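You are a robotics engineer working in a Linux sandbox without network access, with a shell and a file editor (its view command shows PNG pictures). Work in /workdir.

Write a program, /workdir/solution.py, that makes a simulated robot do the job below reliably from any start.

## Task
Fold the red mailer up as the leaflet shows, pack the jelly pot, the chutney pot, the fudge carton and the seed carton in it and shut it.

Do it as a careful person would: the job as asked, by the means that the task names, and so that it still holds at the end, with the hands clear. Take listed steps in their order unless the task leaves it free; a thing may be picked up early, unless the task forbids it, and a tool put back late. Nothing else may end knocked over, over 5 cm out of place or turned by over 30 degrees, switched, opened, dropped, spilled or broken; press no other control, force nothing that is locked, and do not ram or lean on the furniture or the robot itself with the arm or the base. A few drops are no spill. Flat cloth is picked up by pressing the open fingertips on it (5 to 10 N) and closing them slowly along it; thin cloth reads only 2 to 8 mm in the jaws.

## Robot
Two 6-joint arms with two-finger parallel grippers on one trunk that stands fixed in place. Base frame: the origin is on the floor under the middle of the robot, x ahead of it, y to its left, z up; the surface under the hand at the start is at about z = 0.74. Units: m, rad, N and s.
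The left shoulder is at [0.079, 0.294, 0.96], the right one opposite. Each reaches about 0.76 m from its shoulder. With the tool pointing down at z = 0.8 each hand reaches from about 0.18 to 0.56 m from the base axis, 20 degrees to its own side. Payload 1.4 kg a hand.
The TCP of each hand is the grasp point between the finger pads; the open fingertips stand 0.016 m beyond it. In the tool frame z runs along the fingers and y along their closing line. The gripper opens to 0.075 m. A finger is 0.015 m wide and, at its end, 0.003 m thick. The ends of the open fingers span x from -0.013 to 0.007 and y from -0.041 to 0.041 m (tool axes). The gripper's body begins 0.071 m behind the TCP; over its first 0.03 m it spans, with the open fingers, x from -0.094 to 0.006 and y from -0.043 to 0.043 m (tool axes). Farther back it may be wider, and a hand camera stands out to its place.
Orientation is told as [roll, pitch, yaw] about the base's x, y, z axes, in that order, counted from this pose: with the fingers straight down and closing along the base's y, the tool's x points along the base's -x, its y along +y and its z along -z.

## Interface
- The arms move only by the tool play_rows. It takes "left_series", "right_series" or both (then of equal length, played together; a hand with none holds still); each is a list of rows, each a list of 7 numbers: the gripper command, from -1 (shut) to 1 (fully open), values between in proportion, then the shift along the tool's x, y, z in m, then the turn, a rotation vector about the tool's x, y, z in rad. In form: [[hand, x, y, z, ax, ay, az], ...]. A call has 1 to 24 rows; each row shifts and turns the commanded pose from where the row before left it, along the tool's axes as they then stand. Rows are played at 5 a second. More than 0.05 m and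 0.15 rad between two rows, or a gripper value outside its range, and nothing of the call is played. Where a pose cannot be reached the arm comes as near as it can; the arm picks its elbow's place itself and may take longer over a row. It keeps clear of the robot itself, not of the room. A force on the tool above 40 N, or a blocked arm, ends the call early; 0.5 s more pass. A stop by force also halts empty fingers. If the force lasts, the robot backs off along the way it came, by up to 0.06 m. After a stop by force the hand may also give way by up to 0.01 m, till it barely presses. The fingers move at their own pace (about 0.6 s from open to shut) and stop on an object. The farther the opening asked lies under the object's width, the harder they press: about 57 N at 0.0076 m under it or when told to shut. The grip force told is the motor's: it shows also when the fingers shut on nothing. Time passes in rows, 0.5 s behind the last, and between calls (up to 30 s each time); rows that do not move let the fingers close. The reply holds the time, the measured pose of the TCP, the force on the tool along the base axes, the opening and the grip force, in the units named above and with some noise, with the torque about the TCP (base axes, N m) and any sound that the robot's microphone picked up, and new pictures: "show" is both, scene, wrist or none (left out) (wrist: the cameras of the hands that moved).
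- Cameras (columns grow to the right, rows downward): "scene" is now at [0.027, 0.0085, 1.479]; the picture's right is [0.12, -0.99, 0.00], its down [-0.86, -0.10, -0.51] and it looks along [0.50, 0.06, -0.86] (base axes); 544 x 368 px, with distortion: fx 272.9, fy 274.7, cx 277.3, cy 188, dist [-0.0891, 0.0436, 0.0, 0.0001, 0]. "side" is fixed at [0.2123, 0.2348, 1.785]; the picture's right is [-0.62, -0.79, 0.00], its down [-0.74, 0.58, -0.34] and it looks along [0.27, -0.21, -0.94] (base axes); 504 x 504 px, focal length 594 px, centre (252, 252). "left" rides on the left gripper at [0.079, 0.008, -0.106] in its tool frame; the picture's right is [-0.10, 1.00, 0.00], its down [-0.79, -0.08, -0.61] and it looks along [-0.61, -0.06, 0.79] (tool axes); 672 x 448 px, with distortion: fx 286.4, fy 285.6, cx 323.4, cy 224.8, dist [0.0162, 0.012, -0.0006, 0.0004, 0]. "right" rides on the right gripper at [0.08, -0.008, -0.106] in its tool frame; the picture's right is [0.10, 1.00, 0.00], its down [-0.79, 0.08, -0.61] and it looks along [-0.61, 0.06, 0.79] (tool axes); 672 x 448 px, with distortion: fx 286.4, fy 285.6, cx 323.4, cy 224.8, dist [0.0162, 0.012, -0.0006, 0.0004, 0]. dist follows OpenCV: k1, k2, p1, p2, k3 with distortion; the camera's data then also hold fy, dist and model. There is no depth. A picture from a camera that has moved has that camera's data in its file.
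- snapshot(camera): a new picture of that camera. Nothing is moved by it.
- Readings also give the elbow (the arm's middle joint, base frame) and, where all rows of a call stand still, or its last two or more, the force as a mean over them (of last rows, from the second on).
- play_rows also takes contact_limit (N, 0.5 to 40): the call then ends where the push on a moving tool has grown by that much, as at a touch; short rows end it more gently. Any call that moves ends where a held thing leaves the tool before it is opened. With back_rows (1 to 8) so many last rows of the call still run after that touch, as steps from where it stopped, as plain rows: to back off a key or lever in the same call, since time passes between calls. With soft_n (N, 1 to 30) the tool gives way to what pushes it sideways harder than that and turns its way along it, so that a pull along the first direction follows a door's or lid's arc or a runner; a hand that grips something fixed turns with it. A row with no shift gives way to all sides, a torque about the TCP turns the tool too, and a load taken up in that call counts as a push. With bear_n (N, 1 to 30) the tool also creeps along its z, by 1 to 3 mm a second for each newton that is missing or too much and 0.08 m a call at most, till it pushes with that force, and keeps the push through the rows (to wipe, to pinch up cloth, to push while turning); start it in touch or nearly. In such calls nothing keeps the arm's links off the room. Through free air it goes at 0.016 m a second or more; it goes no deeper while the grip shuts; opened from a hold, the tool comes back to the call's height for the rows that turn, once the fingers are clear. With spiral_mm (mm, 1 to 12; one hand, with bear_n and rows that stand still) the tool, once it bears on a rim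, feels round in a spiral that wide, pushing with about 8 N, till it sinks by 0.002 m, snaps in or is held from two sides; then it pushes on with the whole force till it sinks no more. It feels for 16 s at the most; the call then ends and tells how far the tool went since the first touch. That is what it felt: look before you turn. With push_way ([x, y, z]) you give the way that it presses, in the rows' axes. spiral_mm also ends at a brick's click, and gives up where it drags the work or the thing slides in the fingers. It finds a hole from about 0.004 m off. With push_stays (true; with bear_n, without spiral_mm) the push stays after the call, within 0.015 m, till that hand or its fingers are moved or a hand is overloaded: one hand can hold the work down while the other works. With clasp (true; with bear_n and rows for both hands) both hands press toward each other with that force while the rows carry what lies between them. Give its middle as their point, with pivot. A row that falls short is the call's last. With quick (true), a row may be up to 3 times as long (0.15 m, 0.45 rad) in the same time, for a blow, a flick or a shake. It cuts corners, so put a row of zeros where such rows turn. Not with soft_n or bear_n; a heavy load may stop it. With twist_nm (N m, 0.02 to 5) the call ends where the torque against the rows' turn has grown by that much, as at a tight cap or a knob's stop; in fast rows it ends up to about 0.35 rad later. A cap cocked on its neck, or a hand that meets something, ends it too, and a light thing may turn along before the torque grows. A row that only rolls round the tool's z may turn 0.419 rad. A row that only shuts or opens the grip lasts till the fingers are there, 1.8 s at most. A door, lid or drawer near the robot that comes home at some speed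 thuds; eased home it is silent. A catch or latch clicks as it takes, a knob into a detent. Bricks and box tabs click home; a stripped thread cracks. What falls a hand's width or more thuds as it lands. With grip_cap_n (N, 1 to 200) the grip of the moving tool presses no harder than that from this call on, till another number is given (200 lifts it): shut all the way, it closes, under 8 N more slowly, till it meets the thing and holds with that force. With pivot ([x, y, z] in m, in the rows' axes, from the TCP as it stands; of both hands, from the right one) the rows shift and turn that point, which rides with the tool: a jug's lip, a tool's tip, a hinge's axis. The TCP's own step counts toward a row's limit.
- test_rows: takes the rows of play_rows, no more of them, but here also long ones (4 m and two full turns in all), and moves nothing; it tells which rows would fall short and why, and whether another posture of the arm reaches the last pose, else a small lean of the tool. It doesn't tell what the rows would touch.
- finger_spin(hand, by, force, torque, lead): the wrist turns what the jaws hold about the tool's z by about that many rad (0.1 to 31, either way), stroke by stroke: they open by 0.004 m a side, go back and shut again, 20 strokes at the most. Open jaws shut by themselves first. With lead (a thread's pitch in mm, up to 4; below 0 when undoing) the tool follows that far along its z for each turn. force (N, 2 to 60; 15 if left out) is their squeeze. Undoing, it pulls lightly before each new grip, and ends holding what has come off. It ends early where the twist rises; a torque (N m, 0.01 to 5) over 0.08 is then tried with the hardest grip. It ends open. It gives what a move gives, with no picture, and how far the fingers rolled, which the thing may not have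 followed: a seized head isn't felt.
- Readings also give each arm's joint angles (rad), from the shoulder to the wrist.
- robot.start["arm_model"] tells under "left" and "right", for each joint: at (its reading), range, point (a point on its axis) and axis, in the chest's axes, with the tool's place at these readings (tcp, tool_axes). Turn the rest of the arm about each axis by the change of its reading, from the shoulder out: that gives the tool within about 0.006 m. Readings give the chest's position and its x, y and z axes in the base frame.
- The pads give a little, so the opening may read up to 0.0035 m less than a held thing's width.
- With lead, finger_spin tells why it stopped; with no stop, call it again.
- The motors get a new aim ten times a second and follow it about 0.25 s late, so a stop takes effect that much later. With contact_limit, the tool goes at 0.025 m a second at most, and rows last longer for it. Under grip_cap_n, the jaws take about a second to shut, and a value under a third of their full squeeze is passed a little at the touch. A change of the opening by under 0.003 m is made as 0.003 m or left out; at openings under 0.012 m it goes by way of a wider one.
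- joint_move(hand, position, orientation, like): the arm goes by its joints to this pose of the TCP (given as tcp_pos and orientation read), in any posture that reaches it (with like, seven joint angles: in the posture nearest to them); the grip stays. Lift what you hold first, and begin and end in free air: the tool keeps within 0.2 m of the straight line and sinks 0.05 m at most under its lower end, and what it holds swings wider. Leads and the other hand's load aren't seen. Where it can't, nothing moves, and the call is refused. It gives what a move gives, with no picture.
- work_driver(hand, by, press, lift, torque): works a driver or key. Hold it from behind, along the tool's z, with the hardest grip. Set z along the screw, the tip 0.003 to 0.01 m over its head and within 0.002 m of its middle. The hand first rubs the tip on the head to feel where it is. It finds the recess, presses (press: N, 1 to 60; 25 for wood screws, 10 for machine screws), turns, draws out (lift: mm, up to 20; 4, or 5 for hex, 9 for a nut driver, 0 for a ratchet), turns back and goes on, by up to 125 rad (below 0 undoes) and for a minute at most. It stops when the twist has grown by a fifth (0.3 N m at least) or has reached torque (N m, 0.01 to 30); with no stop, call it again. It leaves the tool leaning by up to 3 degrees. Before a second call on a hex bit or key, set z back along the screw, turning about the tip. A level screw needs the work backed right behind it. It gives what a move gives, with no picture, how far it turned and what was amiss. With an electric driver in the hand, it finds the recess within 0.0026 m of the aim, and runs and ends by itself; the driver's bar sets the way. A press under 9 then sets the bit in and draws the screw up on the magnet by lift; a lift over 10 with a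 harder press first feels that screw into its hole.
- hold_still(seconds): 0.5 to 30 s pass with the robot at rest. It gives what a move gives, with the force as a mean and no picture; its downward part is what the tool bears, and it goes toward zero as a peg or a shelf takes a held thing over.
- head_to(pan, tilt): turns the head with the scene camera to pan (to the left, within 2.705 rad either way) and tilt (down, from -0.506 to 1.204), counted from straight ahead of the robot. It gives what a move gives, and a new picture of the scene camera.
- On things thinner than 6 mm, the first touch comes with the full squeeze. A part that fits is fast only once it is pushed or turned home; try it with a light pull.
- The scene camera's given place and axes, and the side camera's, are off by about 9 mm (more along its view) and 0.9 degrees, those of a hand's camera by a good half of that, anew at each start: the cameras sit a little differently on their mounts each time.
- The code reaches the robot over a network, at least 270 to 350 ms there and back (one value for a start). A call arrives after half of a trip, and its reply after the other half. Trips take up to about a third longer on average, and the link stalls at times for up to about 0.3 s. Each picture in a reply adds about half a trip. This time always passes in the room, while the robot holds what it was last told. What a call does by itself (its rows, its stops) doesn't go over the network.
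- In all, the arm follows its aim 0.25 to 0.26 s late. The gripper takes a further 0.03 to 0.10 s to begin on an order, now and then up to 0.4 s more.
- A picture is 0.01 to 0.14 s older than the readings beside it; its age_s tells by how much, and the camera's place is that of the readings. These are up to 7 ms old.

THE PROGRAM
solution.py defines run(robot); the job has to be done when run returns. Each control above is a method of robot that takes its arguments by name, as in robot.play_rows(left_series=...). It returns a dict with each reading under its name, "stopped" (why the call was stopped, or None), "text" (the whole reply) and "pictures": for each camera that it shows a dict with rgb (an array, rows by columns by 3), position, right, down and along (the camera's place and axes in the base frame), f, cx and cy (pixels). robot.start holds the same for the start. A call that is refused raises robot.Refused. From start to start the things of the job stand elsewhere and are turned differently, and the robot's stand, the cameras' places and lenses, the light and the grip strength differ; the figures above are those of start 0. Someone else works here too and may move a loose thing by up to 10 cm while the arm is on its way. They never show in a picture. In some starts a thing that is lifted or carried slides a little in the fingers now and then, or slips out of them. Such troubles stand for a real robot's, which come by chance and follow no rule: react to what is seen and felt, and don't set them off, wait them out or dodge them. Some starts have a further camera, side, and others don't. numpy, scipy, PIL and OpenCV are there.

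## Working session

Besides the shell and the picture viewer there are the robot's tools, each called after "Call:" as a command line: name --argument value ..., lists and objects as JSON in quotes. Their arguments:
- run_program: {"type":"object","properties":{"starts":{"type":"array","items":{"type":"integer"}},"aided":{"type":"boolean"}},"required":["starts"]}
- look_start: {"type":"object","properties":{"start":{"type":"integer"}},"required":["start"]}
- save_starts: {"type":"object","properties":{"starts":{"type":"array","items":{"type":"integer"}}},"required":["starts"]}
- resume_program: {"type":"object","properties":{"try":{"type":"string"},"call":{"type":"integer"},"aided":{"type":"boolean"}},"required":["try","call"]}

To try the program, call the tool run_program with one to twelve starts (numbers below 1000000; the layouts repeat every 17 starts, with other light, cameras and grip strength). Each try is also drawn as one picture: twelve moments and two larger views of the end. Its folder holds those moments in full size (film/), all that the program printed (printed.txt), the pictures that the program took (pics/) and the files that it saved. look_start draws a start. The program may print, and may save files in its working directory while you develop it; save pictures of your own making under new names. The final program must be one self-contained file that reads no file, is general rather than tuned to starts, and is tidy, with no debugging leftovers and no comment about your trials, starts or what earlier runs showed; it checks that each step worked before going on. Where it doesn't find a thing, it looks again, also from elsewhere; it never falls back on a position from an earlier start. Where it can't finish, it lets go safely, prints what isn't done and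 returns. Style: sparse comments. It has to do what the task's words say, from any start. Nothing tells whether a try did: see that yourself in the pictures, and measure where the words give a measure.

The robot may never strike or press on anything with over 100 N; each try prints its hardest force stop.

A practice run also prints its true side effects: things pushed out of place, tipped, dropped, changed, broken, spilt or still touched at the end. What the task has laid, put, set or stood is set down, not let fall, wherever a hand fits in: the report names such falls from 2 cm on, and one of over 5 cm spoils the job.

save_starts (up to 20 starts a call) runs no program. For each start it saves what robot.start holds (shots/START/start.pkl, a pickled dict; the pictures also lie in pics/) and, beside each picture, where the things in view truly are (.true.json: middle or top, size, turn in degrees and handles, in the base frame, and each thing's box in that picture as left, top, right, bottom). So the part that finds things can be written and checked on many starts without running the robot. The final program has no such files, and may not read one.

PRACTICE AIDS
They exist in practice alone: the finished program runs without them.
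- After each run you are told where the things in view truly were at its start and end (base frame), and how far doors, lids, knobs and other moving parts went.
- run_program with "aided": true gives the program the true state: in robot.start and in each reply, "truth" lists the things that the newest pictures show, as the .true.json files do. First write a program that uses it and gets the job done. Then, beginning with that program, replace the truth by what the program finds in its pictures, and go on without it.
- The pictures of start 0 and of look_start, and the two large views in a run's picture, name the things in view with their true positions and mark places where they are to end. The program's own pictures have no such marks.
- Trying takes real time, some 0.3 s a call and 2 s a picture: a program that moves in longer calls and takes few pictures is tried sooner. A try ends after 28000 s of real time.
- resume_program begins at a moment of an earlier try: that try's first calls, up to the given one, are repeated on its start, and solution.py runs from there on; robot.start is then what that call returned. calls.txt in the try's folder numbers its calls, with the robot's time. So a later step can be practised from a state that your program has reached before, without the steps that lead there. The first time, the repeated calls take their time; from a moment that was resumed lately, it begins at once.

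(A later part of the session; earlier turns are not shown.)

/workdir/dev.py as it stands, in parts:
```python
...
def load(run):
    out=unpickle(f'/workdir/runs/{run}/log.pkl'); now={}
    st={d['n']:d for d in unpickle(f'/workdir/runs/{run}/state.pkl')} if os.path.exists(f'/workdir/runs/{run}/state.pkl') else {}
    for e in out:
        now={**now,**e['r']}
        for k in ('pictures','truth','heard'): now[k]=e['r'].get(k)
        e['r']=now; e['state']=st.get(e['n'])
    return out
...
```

View /workdir/runs/092_start305/film.png

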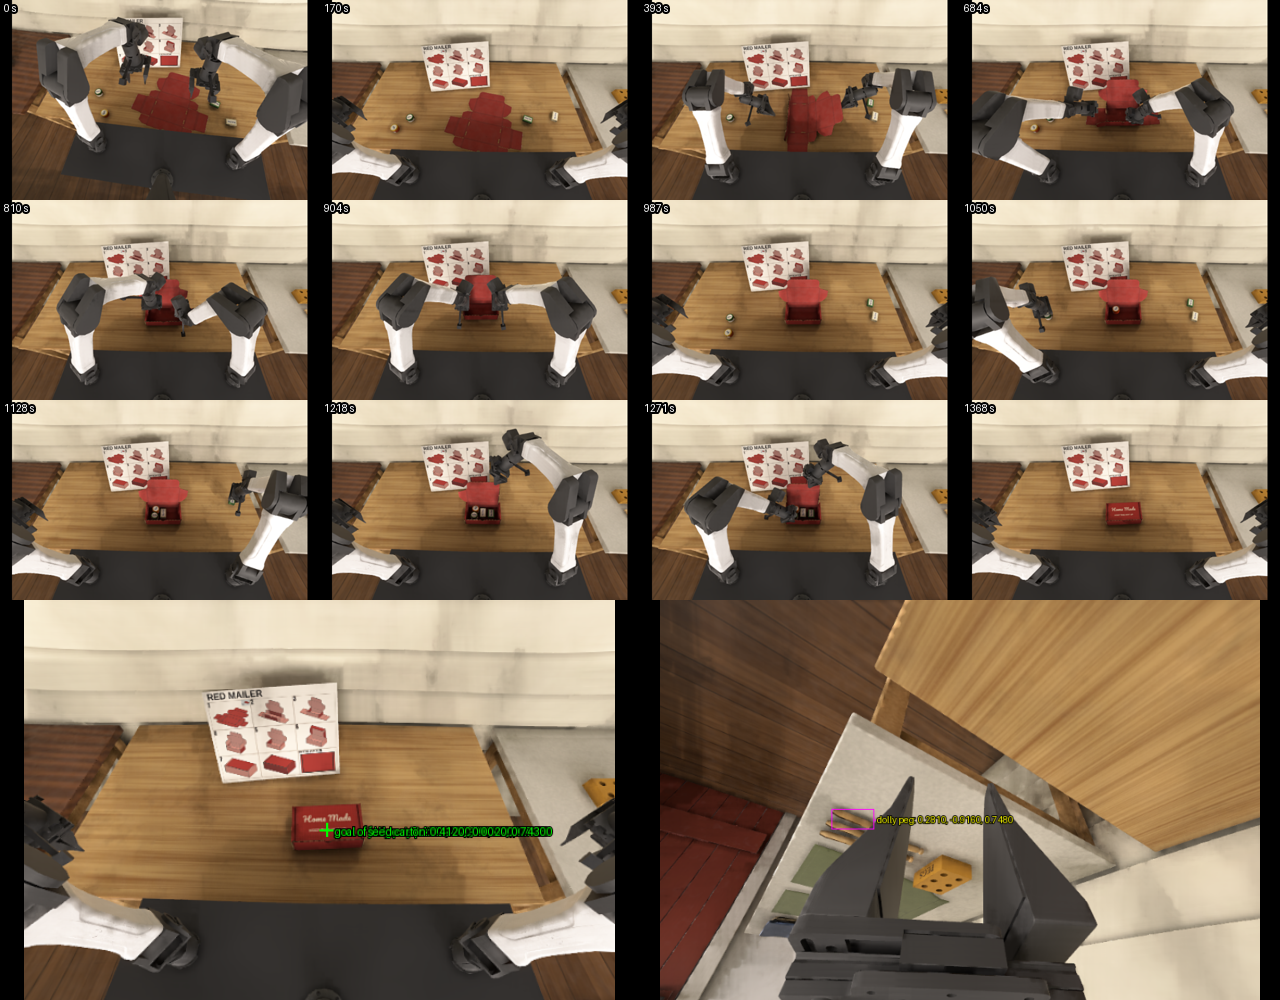

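```bash
cd /workdir && ls runs/092_start300/pics | tail -30 | tr '\n' ' '; cat > tmp/ends.py <<'EOF'
import sys, glob, json, numpy as np
from PIL import Image, ImageDraw
run = sys.argv[1]
dirs = sorted(glob.glob(f'/workdir/runs/{run}_start*'))
W, H = 300, 220
cols = 4
rows = (len(dirs) + 1) // 2
M = Image.new('RGB', (W * cols, H * rows))
for k, d in enumerate(dirs):
    sc = sorted(glob.glob(d + '/pics/*_scene.png'), key=lambda f: int(f.split('/')[-1].split('_')[0]))
    for j, f in enumerate((sc[-int(sys.argv[2])], sc[-1])):
        im = Image.open(f).convert('RGB'); c = json.load(open(f[:-4] + '.json'))
        p = np.array([.41, 0, .78]) - np.array(c['position'])
        z = p @ np.array(c['along']); x = c['cx'] + c['f'] * (p @ np.array(c['right'])) / z; y = c['cy'] + c['f'] * (p @ np.array(c['down'])) / z
        t = im.crop((int(x - 60), int(y - 48), int(x + 60), int(y + 40))).resize((W, H), Image.LANCZOS)
        ImageDraw.Draw(t).text((3, 3), d.split('start')[1] + ' ' + f.split('/')[-1], fill='yellow')
        M.paste(t, (((k % 2) * 2 + j) * W, (k // 2) * H))
M.save('/workdir/tmp/a.png')
EOF
python3 tmp/ends.py 092 9
```

```text
749_right.json 749_right.png 751_scene.json 751_scene.png 752_left.json 752_left.png 753_right.json 753_right.png 757_scene.json 757_scene.png 758_left.json 758_left.png 759_right.json 759_right.png 769_scene.json 769_scene.png 770_left.json 770_left.png 771_right.json 771_right.png 776_scene.json 776_scene.png 777_left.json 777_left.png 778_right.json 778_right.png 805_scene.json 805_scene.png 806_left.json 806_left.png 
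```

View /workdir/tmp/a.png

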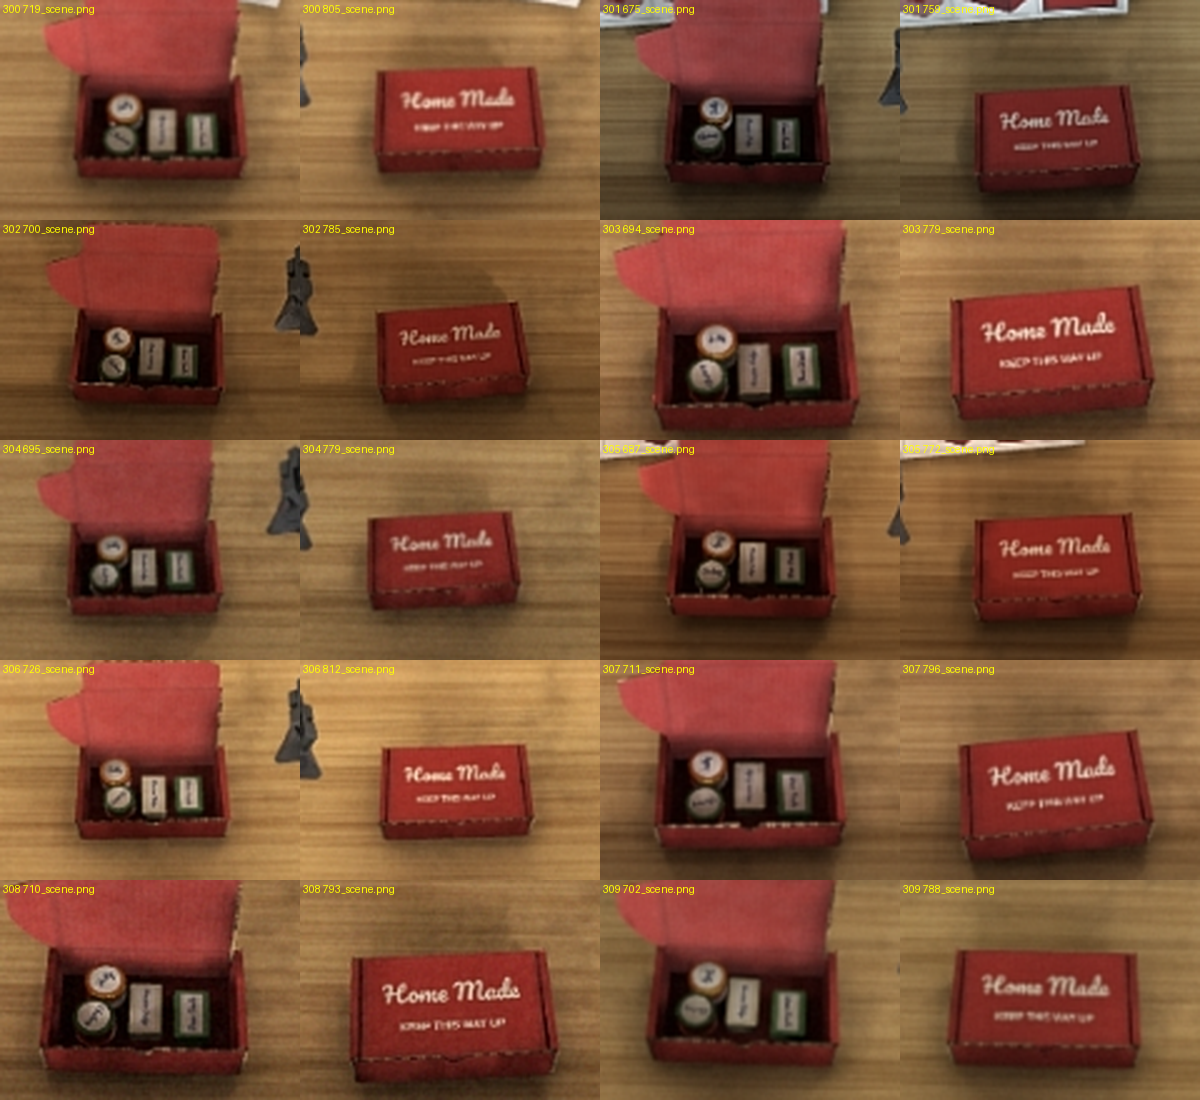

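```bash
cd /workdir && grep -n '^class \|^def ' solution.py | wc -l; n=$(grep -n "^OTHER = " solution.py | cut -d: -f1); echo $n; sed -n 1,560p solution.py
```

```text
76
957
import re
from contextlib import suppress

import numpy as np
import cv2
from scipy.spatial.transform import Rotation as Rot

R0 = np.diag([-1., 1., -1.])
SIDE = {'left': 1., 'right': -1.}
Q_LO = np.array([-2.583, -1.536, 0.035, -1.536, 0.035, -2.059])
Q_HI = np.array([3.019, 2.059, 3.054, 1.536, 3.107, 2.059])
# What the calibration finds: each camera's shift and turn on its mount, then its arm's errors (see fk).
OFF = {camera: np.zeros(18) for camera in ('left', 'right', 'scene')}
AS_TOLD = np.zeros(18)


def vec(*a):
    return np.array(a, float)


TABLE = .74
U, V, UP = np.eye(3)


def unit(v):
    v = np.asarray(v, float)
    return v / np.linalg.norm(v)


def rotv(v):
    return cv2.Rodrigues(np.asarray(v, float))[0]


def logr(R):
    return Rot.from_matrix(R).as_rotvec()


def rx(deg):
    return rotv([np.radians(deg), 0, 0])


def rz(deg):
    return rotv([0, 0, np.radians(deg)])


def wrap(a, half=np.pi):
    return (a + half) % (2 * half) - half


def sag(q):
    """How far the arm's weight bends each joint beyond its reading."""
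    _, q2, q3, q4, q5, _ = q.T
    fore = q2 + q3 - np.pi / 2
    a, b, c = np.sin(q2), np.cos(fore - .24), np.cos(fore + q4) * (.4 + .6 * np.sin(q5))
    return np.radians([0 * a, .44 * a + .38 * b - .15 * c, .22 * b + .68 * c, .14 * c, .55 * np.sin(fore + q4) * np.cos(q5), 0 * a]).T


def arm_errors(hand, off):
    """The joints' zeros, whether the arm sags, and the turn and shift of the whole arm."""
    off, soft = OFF[hand] if off is None else off, off is not AS_TOLD
    foot, R = vec(.06, .3 * SIDE[hand], .96), rotv(off[15:] + soft * np.radians([.1 * SIDE[hand], -.95, 0]))
    return off[6:12], soft, R, foot - R @ foot + off[12:15]


def fk(hand, q, links=False, off=None):
    """The TCP pose for joint angles (one set or many), and on request each joint's place and axis and the wrist motor's end."""
    s, (zero, soft, R, t), out = SIDE[hand], arm_errors(hand, off), []
    q = q + zero + soft * sag(q + zero)
    pts = [(.06, .3 * s, .96), (.08, .3 * s, .96), (.08, .3 * s, 1.224), (.325, .3 * s, 1.284),
           (.399, .3 * s, 1.284), (.399, .3 * s, 1.284)]
    axes = [(0, 0, -s), (0, 1, 0), (0, 1, 0), (0, 1, 0), (0, 0, s), (-s, 0, 0)]
    for p, (x, y, z), d in zip(np.array(pts), axes, (q - [0, 0, np.pi / 2, 0, np.pi / 2, 0]).T):
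        K, at = np.array([[0, -z, y], [z, 0, -x], [-y, x, 0]]), R @ p + t
        R = R @ (np.eye(3) + np.sin(d)[..., None, None] * K + (1 - np.cos(d))[..., None, None] * (K @ K))
        t = at - R @ p
        out.append((R @ p + t, R @ vec(x, y, z)))
    pose = R @ vec(.5653, .3 * s, 1.24) + t, R @ np.array([[0, 0, 1.], [0, 1, 0], [-1, 0, 0]])
    return (*pose, out + [(out[4][0] + .068 * s * out[4][1], None)]) if links else pose


def ik(hand, p, R, off=None):
    """Joint angles for a TCP pose and the least room left to a joint's end (rad, below 0: out of reach)."""
    s, (zero, soft, A, t) = SIDE[hand], arm_errors(hand, off)
    p, R = A.T @ (p - t), A.T @ R
    w = p + R @ vec(-.044, 0, -.1663) - vec(.06, .3 * s, .96)
    az = np.arctan2(w[1], w[0])
    T = rotv([0, 0, -az]) @ R
    z = T[:, 2]
    side = np.arcsin(np.clip(z[1], -1, 1))
    pitch = np.arctan2(-z[2], z[0])
    X = rotv([0, 0, -side]) @ rotv([0, -pitch, 0]) @ T[:, 1]
    roll = np.arctan2(X[2], X[1])
    r, h = np.hypot(w[0], w[1]) - .02 - .074 * np.cos(pitch), w[2] + .074 * np.sin(pitch)
    a, b, d = .264, np.hypot(.245, .06), np.hypot(r, h)
    over = max(0., d - (a + b))
    d = min(d, a + b - 1e-9)
    q2 = np.arctan2(r, h) - np.arccos(np.clip((a * a + d * d - b * b) / (2 * a * d), -1, 1))
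    q3 = np.pi - np.arccos(np.clip((a * a + b * b - d * d) / (2 * a * b), -1, 1)) + np.arctan2(.06, .245)
    q = vec(-s * az, q2, q3, pitch - q2 - q3 + np.pi / 2, np.pi / 2 + s * side, -s * roll)
    q = q - soft * sag(q - sag(q)) - zero
    room = min((q - Q_LO).min(), (Q_HI - q).min(), q[2] - .45 - 10 * over)
    return q, room


def jacobian(hand, q, point):
    links = fk(hand, q, True)[2][:6]
    return np.array([np.r_[np.cross(a, point - o), a] for o, a in links]).T


KP = vec(80, 80, 80, 10, 10, 10)


def loaded(hand, p, R, point, force):
    """The command under which the soft arm stands at p, R while its point pushes with that force."""
    q = ik(hand, p, R)[0]
    return fk(hand, q + jacobian(hand, q, point)[:3].T @ force / KP)


# The mailer. Its frame: u to the right, v toward the lid, w up from the table.
CARD = .003


def _mirror(half):
    return half + [(-u, v) for u, v in reversed(half)]


def _panels():
    notch = [(10.5 * np.sin(a), -116.5 + 10.5 * np.cos(a)) for a in np.radians([15, 45, 70, 90])]
    corner = [(62 + 25 * np.cos(a), 259.5 + 25 * np.sin(a)) for a in np.radians([0, 22, 45, 68, 90])]
    ear = [(100, 62.5), (149, 62.5), (154, 66), (154, 99.5), (128.5, 113.5), (100, 115.5)]
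    out = {'base': (None, (0, 59), (-1, 0), _mirror([(103, -59), (103, 59)])),
           'front': ('base', (0, -59), (-1, 0), _mirror(notch + [(100, -116.5), (100, -59)])),
           'back': ('base', (0, 59), (1, 0), _mirror([(100, 59), (100, 117.2)])),
           'lid': ('back', (0, 117.2), (1, 0), _mirror([(92, 117.2), (92, 232)])),
           'tuck': ('lid', (0, 232), (1, 0), _mirror([(87, 232)] + corner))}
    for s, n in ((1, 'R'), (-1, 'L')):
        for name, parent, at, poly in (
                ('fear', 'front', 100, [(u, -v) for u, v in ear]),
                ('bear', 'back', 100, ear),
                ('outer', 'base', 103, [(103, -60.5), (161.2, -60.5), (161.2, 60.5), (103, 60.5)]),
                ('top', 'outer' + n, 161.2, [(161.2, -56.5), (168, -56.5), (168, 56.5), (161.2, 56.5)]),
                ('inner', 'top' + n, 168, [(168, -56), (222.5, -53.5), (222.5, 53.5), (168, 56)]),
                ('wing', 'lid', 92, [(92, 119.5), (102, 123), (112, 131), (122, 142), (133, 157), (140, 170),
                                     (140, 208), (92, 225)])):
            out[name + n] = (parent, (s * at, 0), (0, -s), [(s * u, v) for u, v in poly])
    table = {}
    for name, (parent, at, axis, poly) in out.items():
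        poly = np.array(poly, float) / 1000
        if cv2.contourArea(poly.astype(np.float32), True) < 0:
            poly = poly[::-1]
        table[name] = (parent, vec(at[0] / 1000, at[1] / 1000, CARD / 2), vec(*axis, 0), poly)
    return table


PANELS = _panels()
NAMES = list(PANELS)
SLOTS = [np.array([(s * .093, t * .019), (s * .098, t * .019), (s * .098, t * .043), (s * .093, t * .043)])
         for s in (1, -1) for t in (1, -1)]


def frames(ang):
    """Each panel's turn and shift from the flat blank, for hinge angles in degrees; the base can tip backward."""
    out = {}
    for name, (parent, at, axis, _) in PANELS.items():
        R, t = out.get(parent, (np.eye(3), np.zeros(3)))
        J = rotv(axis * np.radians(ang.get(name, 0.)))
        out[name] = (R @ J, t + R @ (at - J @ at))
    return out


def inside(poly, pts):
    a, b = poly, np.roll(poly, -1, 0)
    x, y = pts[:, :1], pts[:, 1:2]
    cross = ((a[:, 1] > y) != (b[:, 1] > y)) & (
        x < a[:, 0] + (y - a[:, 1]) * (b[:, 0] - a[:, 0]) / (b[:, 1] - a[:, 1] + 1e-12))
    return cross.sum(1) % 2 == 1


def _edges(step=.004):
    """Points on the panels' edges: panel, the panel whose hinge it is (0 at a cut), place, outward normal."""
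    rows = []
    loops = [(k, PANELS[n][3], 1) for k, n in enumerate(NAMES)]
    loops += [(0, p if cv2.contourArea(p.astype(np.float32), True) > 0 else p[::-1], -1) for p in SLOTS]
    for k, poly, sign in loops:
        for a, b in zip(poly, np.roll(poly, -1, 0)):
            size = np.linalg.norm(b - a)
            n = max(1, int(size / step))
            out = sign * vec(b[1] - a[1], a[0] - b[0]) / size
            for p in a + np.outer((np.arange(n) + .5) / n, b - a):
                across = [max(k, i) for i, name in enumerate(NAMES) if i != k and inside(PANELS[name][3], (p + .0007 * out)[None])[0]]
                if not (abs(p[0]) > .22 and .017 < abs(p[1]) < .045):
                    rows.append((k, max(across, default=0), *p, 0, *out, 0))
    rows = np.array(rows)
    return rows[:, 0].astype(int), rows[:, 1].astype(int), rows[:, 2:5], rows[:, 5:]


EDGE_PANEL, EDGE_HINGE, EDGE_AT, EDGE_OUT = _edges()


def carried_by(hinges):
    """Which panels turn with these hinges."""
    out = {}
    for name, (parent, *_) in PANELS.items():
        out[name] = name in hinges or out.get(parent, False)
    return np.array(list(out.values()))


def first_hit(F, eye, pts, own):
    """How far along the line from the eye to each point (1: at it) another panel than its own is met."""
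    hit = np.full(len(pts), np.inf)
    for k, name in enumerate(NAMES):
        R, t = F[name]
        e, P = R.T @ (eye - t), (pts - t) @ R
        f = (np.clip(e[2], .0002, CARD - .0002) - e[2]) / (P[:, 2] - e[2] + 1e-12)
        at, poly = e[:2] + f[:, None] * (P[:, :2] - e[:2]), PANELS[name][3]
        near = np.flatnonzero((f > 0) & (f < hit) & (own != k) & (at > poly.min(0)).all(1) & (at < poly.max(0)).all(1))
        if len(near):
            near = near[inside(poly, at[near])]
            hit[near] = f[near]
    return hit


class Mailer:
    def __init__(self, o, yaw, ang=None):
        self.o, self.yaw, self.ang = np.array(o, float), float(yaw), {**dict.fromkeys(NAMES, 0.), **(ang or {})}
        self.R = rz(self.yaw)

    def moved(self, x=0., y=0., yaw=0., **hinges):
        return Mailer(self.o + (x, y, 0), self.yaw + yaw, {k: a + hinges.get(k, 0.) for k, a in self.ang.items()})

    def world(self, pts):
        return self.o + np.asarray(pts, float) @ self.R.T

    def local(self, pts):
        return (np.asarray(pts, float) - self.o) @ self.R


def place(F, panel, flat):
    R, t = np.array([F[n][0] for n in NAMES]), np.array([F[n][1] for n in NAMES])
    return np.einsum('nij,nj->ni', R[panel], flat) + t[panel]


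def hand_hulls(p, R, gap):
    """Convex pieces that cover a gripper with its camera."""
    out = []
    for s in (-1, 1):
        rings = [[(x, s * (gap / 2 + y), z) for x in xs for y in (0, thick)] for xs, thick, z in
                 (((.006, -.005), .003, .016), ((.006, -.028), .008, -.008), ((.006, -.075), .028, -.06))]
        out += [rings[0] + rings[1], rings[1] + rings[2]]
    wide = max(.045, gap / 2 + .028)
    for xs, ys, zs in (((-.1, .008), (-wide, wide), (-.092, -.056)), ((-.075, -.013), (-.031, .031), (-.2, -.09)),
                       ((.07, .105), (-.022, .022), (-.135, -.1)), ((-.02, .08), (-.012, .012), (-.14, -.118))):
        out.append([(x, y, z) for x in xs for y in ys for z in zs])
    return [p + np.array(h) @ R.T for h in out]


def arm_hulls(hand, q):
    links = fk(hand, q, True)[2]
    ball = np.array([(x, y, z) for x in (-1, 0, 1) for y in (-1, 0, 1) for z in (-1, 0, 1) if x or y or z], float)
    ball /= np.linalg.norm(ball, axis=1, keepdims=True)
    return [np.r_[links[i][0] + ball * r, links[j][0] + ball * r] for i, j, r in ((1, 2, .06), (2, 3, .065), (3, 4, .058), (4, 6, .045))]


def redness(c):
    return np.log((c[..., 0] + 6) / (c[..., 1] + 6))


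class View:
    """A picture, with its camera's true place p and axes R."""

    def __init__(self, name, pic, arms):
        self.name, self.rgb = name, np.asarray(pic['rgb'])
        self.img = cv2.GaussianBlur(self.rgb.astype(np.float32), (0, 0), .6)
        self.h, self.w = self.rgb.shape[:2]
        self.f = vec(pic['f'], pic.get('fy', pic['f']))
        self.c = vec(pic['cx'], pic['cy']) - .5
        self.k = np.array(pic.get('dist', np.zeros(5)), float)
        self.arms = {h: (arms.joints(h), arms.opening(h)) for h in SIDE}
        p, R = np.array(pic['position'], float), Rot.from_matrix(np.c_[pic['right'], pic['down'], pic['along']]).as_matrix()
        o, A = arms.reading(name) if name in SIDE else (0, np.eye(3))
        self.told = A.T @ (p - o), A.T @ R
        self.refresh()

    def mount(self, off):
        p, R = self.told
        return p + R @ off[:3], R @ rotv(off[3:6])

    def camera(self, off):
        p, R = self.mount(off)
        o, A = fk(self.name, self.arms[self.name][0], off=off) if self.name in SIDE else (0, np.eye(3))
        return o + A @ p, A @ R

    def refresh(self):
        """Places the camera, and marks as blind what the robot hides."""
        self.p, self.R = self.camera(OFF[self.name])
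        mask = np.zeros((self.h, self.w), np.uint8)
        for hand, (q, gap) in self.arms.items():
            hulls = hand_hulls(*fk(hand, q), gap)
            for hull in hulls[:5] if hand == self.name else hulls + arm_hulls(hand, q):
                Q = (hull - self.p) @ self.R
                if (Q[:, 2] > .02).sum() > 2:
                    px = np.clip(self.pixels(Q[Q[:, 2] > .02]), -3000, 3000)
                    cv2.fillConvexPoly(mask, cv2.convexHull(px.astype(np.int32)), 1)
        self.blind = cv2.dilate(mask, np.ones((9, 9), np.uint8))

    def pixels(self, Q):
        xy = Q[..., :2] / np.maximum(Q[..., 2:], 1e-3)
        r2 = np.minimum((xy ** 2).sum(-1, keepdims=True), 3.)
        k1, k2, p1, p2, k3 = self.k
        tang = 2 * xy * (xy @ vec(p2, p1))[..., None] + r2 * vec(p2, p1)
        return (xy * (1 + r2 * (k1 + r2 * (k2 + r2 * k3))) + tang) * self.f + self.c

    def project(self, P):
        return self.pixels((P - self.p) @ self.R)

    def sample(self, px, img=None):
        grid = px.astype(np.float32).reshape(len(px), -1, 2)
        img = self.img if img is None else img
        out = cv2.remap(img, grid, None, cv2.INTER_LINEAR, borderMode=cv2.BORDER_CONSTANT, borderValue=(1, 1, 1))
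        return out.reshape(px.shape[:-1] + img.shape[2:])

    def sees(self, px):
        return self.sample(px, self.blind) == 0


def visible_edges(view, m, panels):
    """The edge points that the view shows: panel, place on the blank, pixel, normal, pixels between points,
    and whether more card lies behind."""
    F, eye, bend = frames(m.ang), m.local(view.p), np.r_[0, [m.ang[n] for n in NAMES[1:]]][EDGE_HINGE]
    k = np.flatnonzero(panels[EDGE_PANEL] & ((EDGE_HINGE == 0) | (np.abs(bend) > 25)))
    panel, out = EDGE_PANEL[k], EDGE_OUT[k]
    up = np.array([(F[n][0].T @ (eye - F[n][1]))[2] > CARD / 2 for n in NAMES])[panel]
    flat = EDGE_AT[k] + CARD * np.outer(up, UP) + out * (.0024 * (.5 - up) * sd(bend[k]))[:, None]
    P, beyond, further = [place(F, panel, flat + d) for d in (0, .001 * out, .004 * np.cross(UP, out))]
    px = view.project(m.world(P))
    across, along = view.project(m.world(beyond)) - px, view.project(m.world(further)) - px
    size = np.linalg.norm(along, axis=1) + 1e-9
    n = along[:, ::-1] * (1, -1) / size[:, None]
    width = (n * across).sum(1)
    ok = np.flatnonzero(view.sees(px) & (np.abs(width) > .03 * size) & ((m.world(P) - view.p) @ view.R[:, 2] > .04))
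    hit = first_hit(F, eye, beyond[ok], panel[ok])
    ok, backed = ok[hit > .999], np.isfinite(hit[hit > .999])
    return panel[ok], flat[ok], px[ok], (n * np.sign(width)[:, None])[ok], size[ok], backed


def match_edges(view, m, reach, panels):
    """Looks across each visible edge for the end of the red or, with card behind it, for a step in the shade."""
    panel, flat, px, n, size, backed = visible_edges(view, m, panels)
    if not len(panel):
        return None
    s = np.arange(-reach - 4, reach + 4.1, .5)
    col = view.sample(px[:, None] + s[:, None] * n[:, None])
    red, shade = np.cumsum([np.clip((redness(col) - RED) / .25 + .5, 0, 1), np.log(col[..., 0] + 6)], 2)
    i = np.arange(8, len(s) - 8)
    within = (red[:, i - 1] - red[:, i - 7]) / 6
    step = np.abs(shade[:, i + 4] - shade[:, i] - shade[:, i - 1] + shade[:, i - 5]) / 4
    score = within - (red[:, i + 3] - red[:, i]) / 3
    score = np.maximum(score, backed[:, None] * within * .9 * np.tanh(step / .2))
    near = score * np.exp(-.25 * (s[i] / max(reach, 3)) ** 2)
    k, best = np.arange(len(panel)), near.argmax(1)
    j = i[best]
    a, b = col[k, j - 5], col[k, j + 4]
    mix = ((col[k[:, None], j[:, None] + np.arange(-5, 5)] - b[:, None]) * (a - b)[:, None]).sum(2)
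    mix = np.clip(mix / (((a - b) ** 2).sum(1)[:, None] + 1e-6), 0, 1)
    found = px + (s[j] - 2.75 + .5 * mix.sum(1))[:, None] * n
    good = (score[k, best] > .5) & view.sees(found + 3 * n)
    close = (score * np.exp(-.5 * (s[i] / np.clip(size / 2, 1.2, 5)[:, None]) ** 2)).max(1)
    support = (close - .4 - .6 * (1 - within.max(1))) @ np.minimum(size / 4, 1)
    return dict(panel=panel[good], flat=flat[good], px=found[good], n=n[good], tried=panel, support=support)


def support(m, views, panels):
    """How well the pictures bear out the edges of these panels."""
    matches = [match_edges(v, m, 3 if v.name == 'scene' else 8, panels) for v in views]
    return sum(e['support'] for e in matches if e)


ALL = carried_by(['base'])
RED = .6
SURE = .5
APEX = vec(.006, .0012, .016)
OFF_SD = np.r_[.007, .007, .009, np.radians([.6, .6, .6, .7, .5, .6, 2, 2, 2.3]), .007, .005, .003, np.radians([.15, .15, .1])]
JITTER_SD = np.r_[[.0008] * 3, np.radians([.16] * 3)]


def fingertips(views):
    """The pixels of a hand's two open fingertips: the tops of what stays grey in all its pictures."""
    view, out = views[0], []
    warm = np.mean([v.img[..., 0] - .6 * v.img[..., 2] for v in views], 0)
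    for guess in view.pixels((open_tips(view) - view.told[0]) @ view.told[1]):
        corner = guess.astype(int) - (55, 60)
        crop = warm[corner[1]:corner[1] + 130, corner[0]:corner[0] + 110]
        level = np.percentile(crop, (4, 70)).mean()
        fine = cv2.resize(crop, None, fx=4, fy=4, interpolation=cv2.INTER_CUBIC) < level
        parts = cv2.connectedComponents(fine.astype(np.uint8))[1]
        body = parts == np.bincount(parts[-8:][fine[-8:]], minlength=2).argmax()
        top = np.argmax(body.sum(1) >= 8)
        if top < 8 or not 8 < body[top + 24:top + 25].sum() < 80:
            return None
        out.append(corner + (vec(np.nonzero(body[top:top + 12])[1].mean() + .5, top) / 4 - .5))
    return np.array(out)


def open_tips(view):
    return np.array([APEX * (1, s, 1) + (0, s * view.arms[view.name][1] / 2, 0) for s in (-1, 1)])


def fit(m, views, free, reaches=(14, 8, 4, 3), tips=None, panels=ALL):
    """Fits the mailer's free values (name: how far each may be off) to its edges in the views.
    With tips, each hand's fingertip pixels, it also fits OFF."""
    cameras = [] if tips is None else sorted({v.name for v in views})
    n, k = len(free), len(free) + 18 * len(cameras)
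    sd = np.r_[list(free.values()), np.tile(OFF_SD, len(cameras)), np.tile(JITTER_SD, len(views))]
    x, eye = np.zeros(len(sd)), np.eye(len(sd))
    at = {name: np.arange(18) + n + 18 * i for i, name in enumerate(cameras)}
    for name in cameras:
        x[at[name]] = OFF[name]

    def mailer(x):
        return m.moved(**dict(zip(free, x)))

    def aim(i, x):
        v, y = views[i], x[k + 6 * i:k + 6 * i + 6]
        p, R = v.camera(x[at[v.name]] if cameras else OFF[v.name])
        return p + R @ (y[:3] - np.cross(y[3:], (0, 0, .14))), R @ rotv(y[3:])

    def miss(v, e, P, p, R):
        return ((v.pixels((P - p) @ R) - e['px']) * e['n']).sum(1)

    def tip_miss(v, x):
        p, R = v.mount(x[at[v.name]])
        return (v.pixels((open_tips(v) - p) @ R) - tips[v.name]).ravel()

    for reach in reaches:
        for i, v in enumerate(views):
            if cameras:
                OFF[v.name][:] = x[at[v.name]]
                v.refresh()
            v.p, v.R = aim(i, x)
            v.edges = match_edges(v, mailer(x), reach, panels)
        for scale in (reach / 2, reach / 4, max(reach / 8, .6)):
            H, g = np.diag(1 / sd ** 2), x / sd ** 2
            shapes = [(s, frames(s.ang)) for s in [mailer(x)] + [mailer(x + eye[j] * sd[j] * 1e-3) for j in range(n)]]
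            for i, v in enumerate(views):
                if v.edges and len(v.edges['px']):
                    e, own = v.edges, np.r_[at.get(v.name, []), k + 6 * i + np.arange(6)].astype(int)
                    P, *others = [s.world(place(F, e['panel'], e['flat'])) for s, F in shapes]
                    here = aim(i, x)
                    r = e['miss'] = miss(v, e, P, *here)
                    J = [miss(v, e, Q, *here) for Q in others] + [miss(v, e, P, *aim(i, x + eye[j] * sd[j] * 1e-3)) for j in own]
                    own = np.r_[np.arange(n), own]
                    J = (np.array(J) - r).T / (sd[own] * 1e-3)
                    w = 1 / (1 + (r / scale) ** 2) ** 2 / max(2 * scale, 2.5) ** 2
                    H[np.ix_(own, own)] += J.T @ (J * w[:, None])
                    g[own] += J.T @ (r * w)
            for name in tips or ():
                v, own = next(v for v in views if v.name == name), at[name]
                r = tip_miss(v, x)
                J = (np.array([tip_miss(v, x + eye[j] * sd[j] * 1e-3) for j in own]) - r).T / (sd[own] * 1e-3)
                H[np.ix_(own, own)] += J.T @ J / 1.2 ** 2
                g[own] += J.T @ r / 1.2 ** 2
            x = x - np.linalg.solve(H, g)
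    for name in cameras:
        OFF[name][:] = x[at[name]]
    out = mailer(x)
    out.spread = dict(zip(free, np.sqrt(np.diag(np.linalg.inv(H)))))
    out.hits, out.tried = np.zeros(len(NAMES)), np.zeros(len(NAMES))
    for i, v in enumerate(views):
        if v.edges and len(v.edges['px']):
            out.hits += np.bincount(v.edges['panel'][np.abs(v.edges['miss']) < 1.5], minlength=len(NAMES))
            out.tried += np.bincount(v.edges['tried'], minlength=len(NAMES))
    out.share = out.hits.sum() / max(out.tried.sum(), 100)
    return out


def top_view(view, xs, ys, z):
    """The picture laid on a level, rows along x and columns along y, and where it shows that level."""
    px = view.project(np.stack(np.broadcast_arrays(xs[:, None], ys, z), -1))
    return view.sample(px), view.sees(px)


def find_blank(view, cell=.005):
    xs, ys = np.arange(-.1, .95, cell), np.arange(-.65, .65, cell)
    colour, seen = top_view(view, xs, ys, TABLE + CARD)
    red = (np.where(redness(colour) > RED, 1, -1) * seen).astype(np.float32)
    best, half = (0, None), int(.32 / cell)
    for yaw in range(-180, 180, 4):
        shape = np.zeros((2 * half + 1,) * 2, np.uint8)
        for *_, poly in PANELS.values():
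            cv2.fillPoly(shape, [np.round((poly @ rz(yaw)[:2, :2].T)[:, ::-1] / cell + half).astype(np.int32)], 1)
        weights = 2. * shape - cv2.dilate(shape, np.ones((9, 9), np.uint8))
        _, score, _, (j, i) = cv2.minMaxLoc(cv2.matchTemplate(red, weights.astype(np.float32), cv2.TM_CCORR))
        if score / np.abs(weights).sum() > best[0]:
            best = score / np.abs(weights).sum(), Mailer((xs[i + half], ys[j + half], TABLE), yaw)
    return best[1] if best[0] > .45 else None


def adjust(m, views, before, expected, known):
    """Seeks the hinges that were worked on between where they stood and where they should stand, then fits all."""
    moved = carried_by(expected)
    if expected:
        m = max((m.moved(**{n: f * (before[n] - a) for n, a in expected.items()}) for f in np.arange(0, 1.01, .1)),
                key=lambda m: support(m, views, moved))
    for name in [name for name in expected if 'top' not in name]:
        panels, low, high = carried_by([name]), *sorted((before[name], expected[name]))
        turns = np.arange(low - 15, min(high + 20, 94 if name in ('front', 'back') else 125), 2 if panels.sum() > 3 else 4) - m.ang[name]
        m = max((m.moved(**{name: t}) for t in turns),
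                key=lambda m: support(m, views, panels) - 3 * np.tanh(abs(m.ang[name] - expected[name]) / 35))
    free = {name: 5 if name in expected or abs(a) > 3 else .7 for name, a in m.ang.items()
            if name in expected or name not in known}
    m = fit(m, views, dict(x=.01, y=.01, yaw=3, **free), (9, 5, 3))
    m.support = support(m, views, ALL)
    return m


def track(m, views, guesses, known):
    """The mailer as the views show it, from how it was and from guesses of what its hinges stand at now.
    It is sought all round if it isn't about where it was."""
    def placed(angles, shift=(), loose=1):
        moved = carried_by(angles)
        guess = Mailer(m.o, m.yaw, {**m.ang, **angles}).moved(*shift)
        return fit(guess, views[:1], dict(x=.01 * loose, y=.01 * loose, yaw=4 * loose), (12, 8, 4)[loose == 1:],
                   panels=ALL if moved.sum() > 8 else ~moved)

    def settled(guess, angles):
        for _ in range(3):
            out = adjust(guess, views, m.ang, angles, known)
            if np.linalg.norm(out.o - guess.o) < .005:
                break
            guess = Mailer(out.o, out.yaw, guess.ang)
        return out

    def merit(f):
        moved = np.linalg.norm(f.o - m.o)
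        return f.support - 150 * moved - 12 * (moved > .012 and f.share < .4)

    found = [settled(placed(angles), angles) for angles in guesses]
    grid = np.arange(-.09, .1, .03)
    for turns, enough in (((0,), SURE), ((-40, -20, 20, 40), .35)):
        for angles in guesses if max(f.share for f in found) < enough else ():
            others = [placed(angles, (x, y, turn), 3) for x in grid for y in grid for turn in turns]
            others.sort(key=lambda o: -support(o, views[:1], ALL))
            others = [o for k, o in enumerate(others) if all(np.linalg.norm(o.o - p.o) > .006 for p in others[:k])]
            found += [settled(o, angles) for o in others[:3]]
    return max(found, key=merit)


def tints(colour):
    return -np.diff(np.log(colour + 6), axis=-1)


def wood_tint(view):
    """The table's tint and brightness in this picture."""
    colour, seen = top_view(view, np.arange(.3, .6, .01), np.arange(-.55, .55, .01), TABLE)
    colour = colour[seen & (redness(colour) < .45) & (tints(colour)[..., 1] > .25)]
    return (np.median(tints(colour), 0), np.median(colour[:, 1])) if len(colour) > 20 else (vec(.25, .45), 110.)


class Table:
    """The top's near and side edges, and the two ends of the leaflet's foot."""
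```

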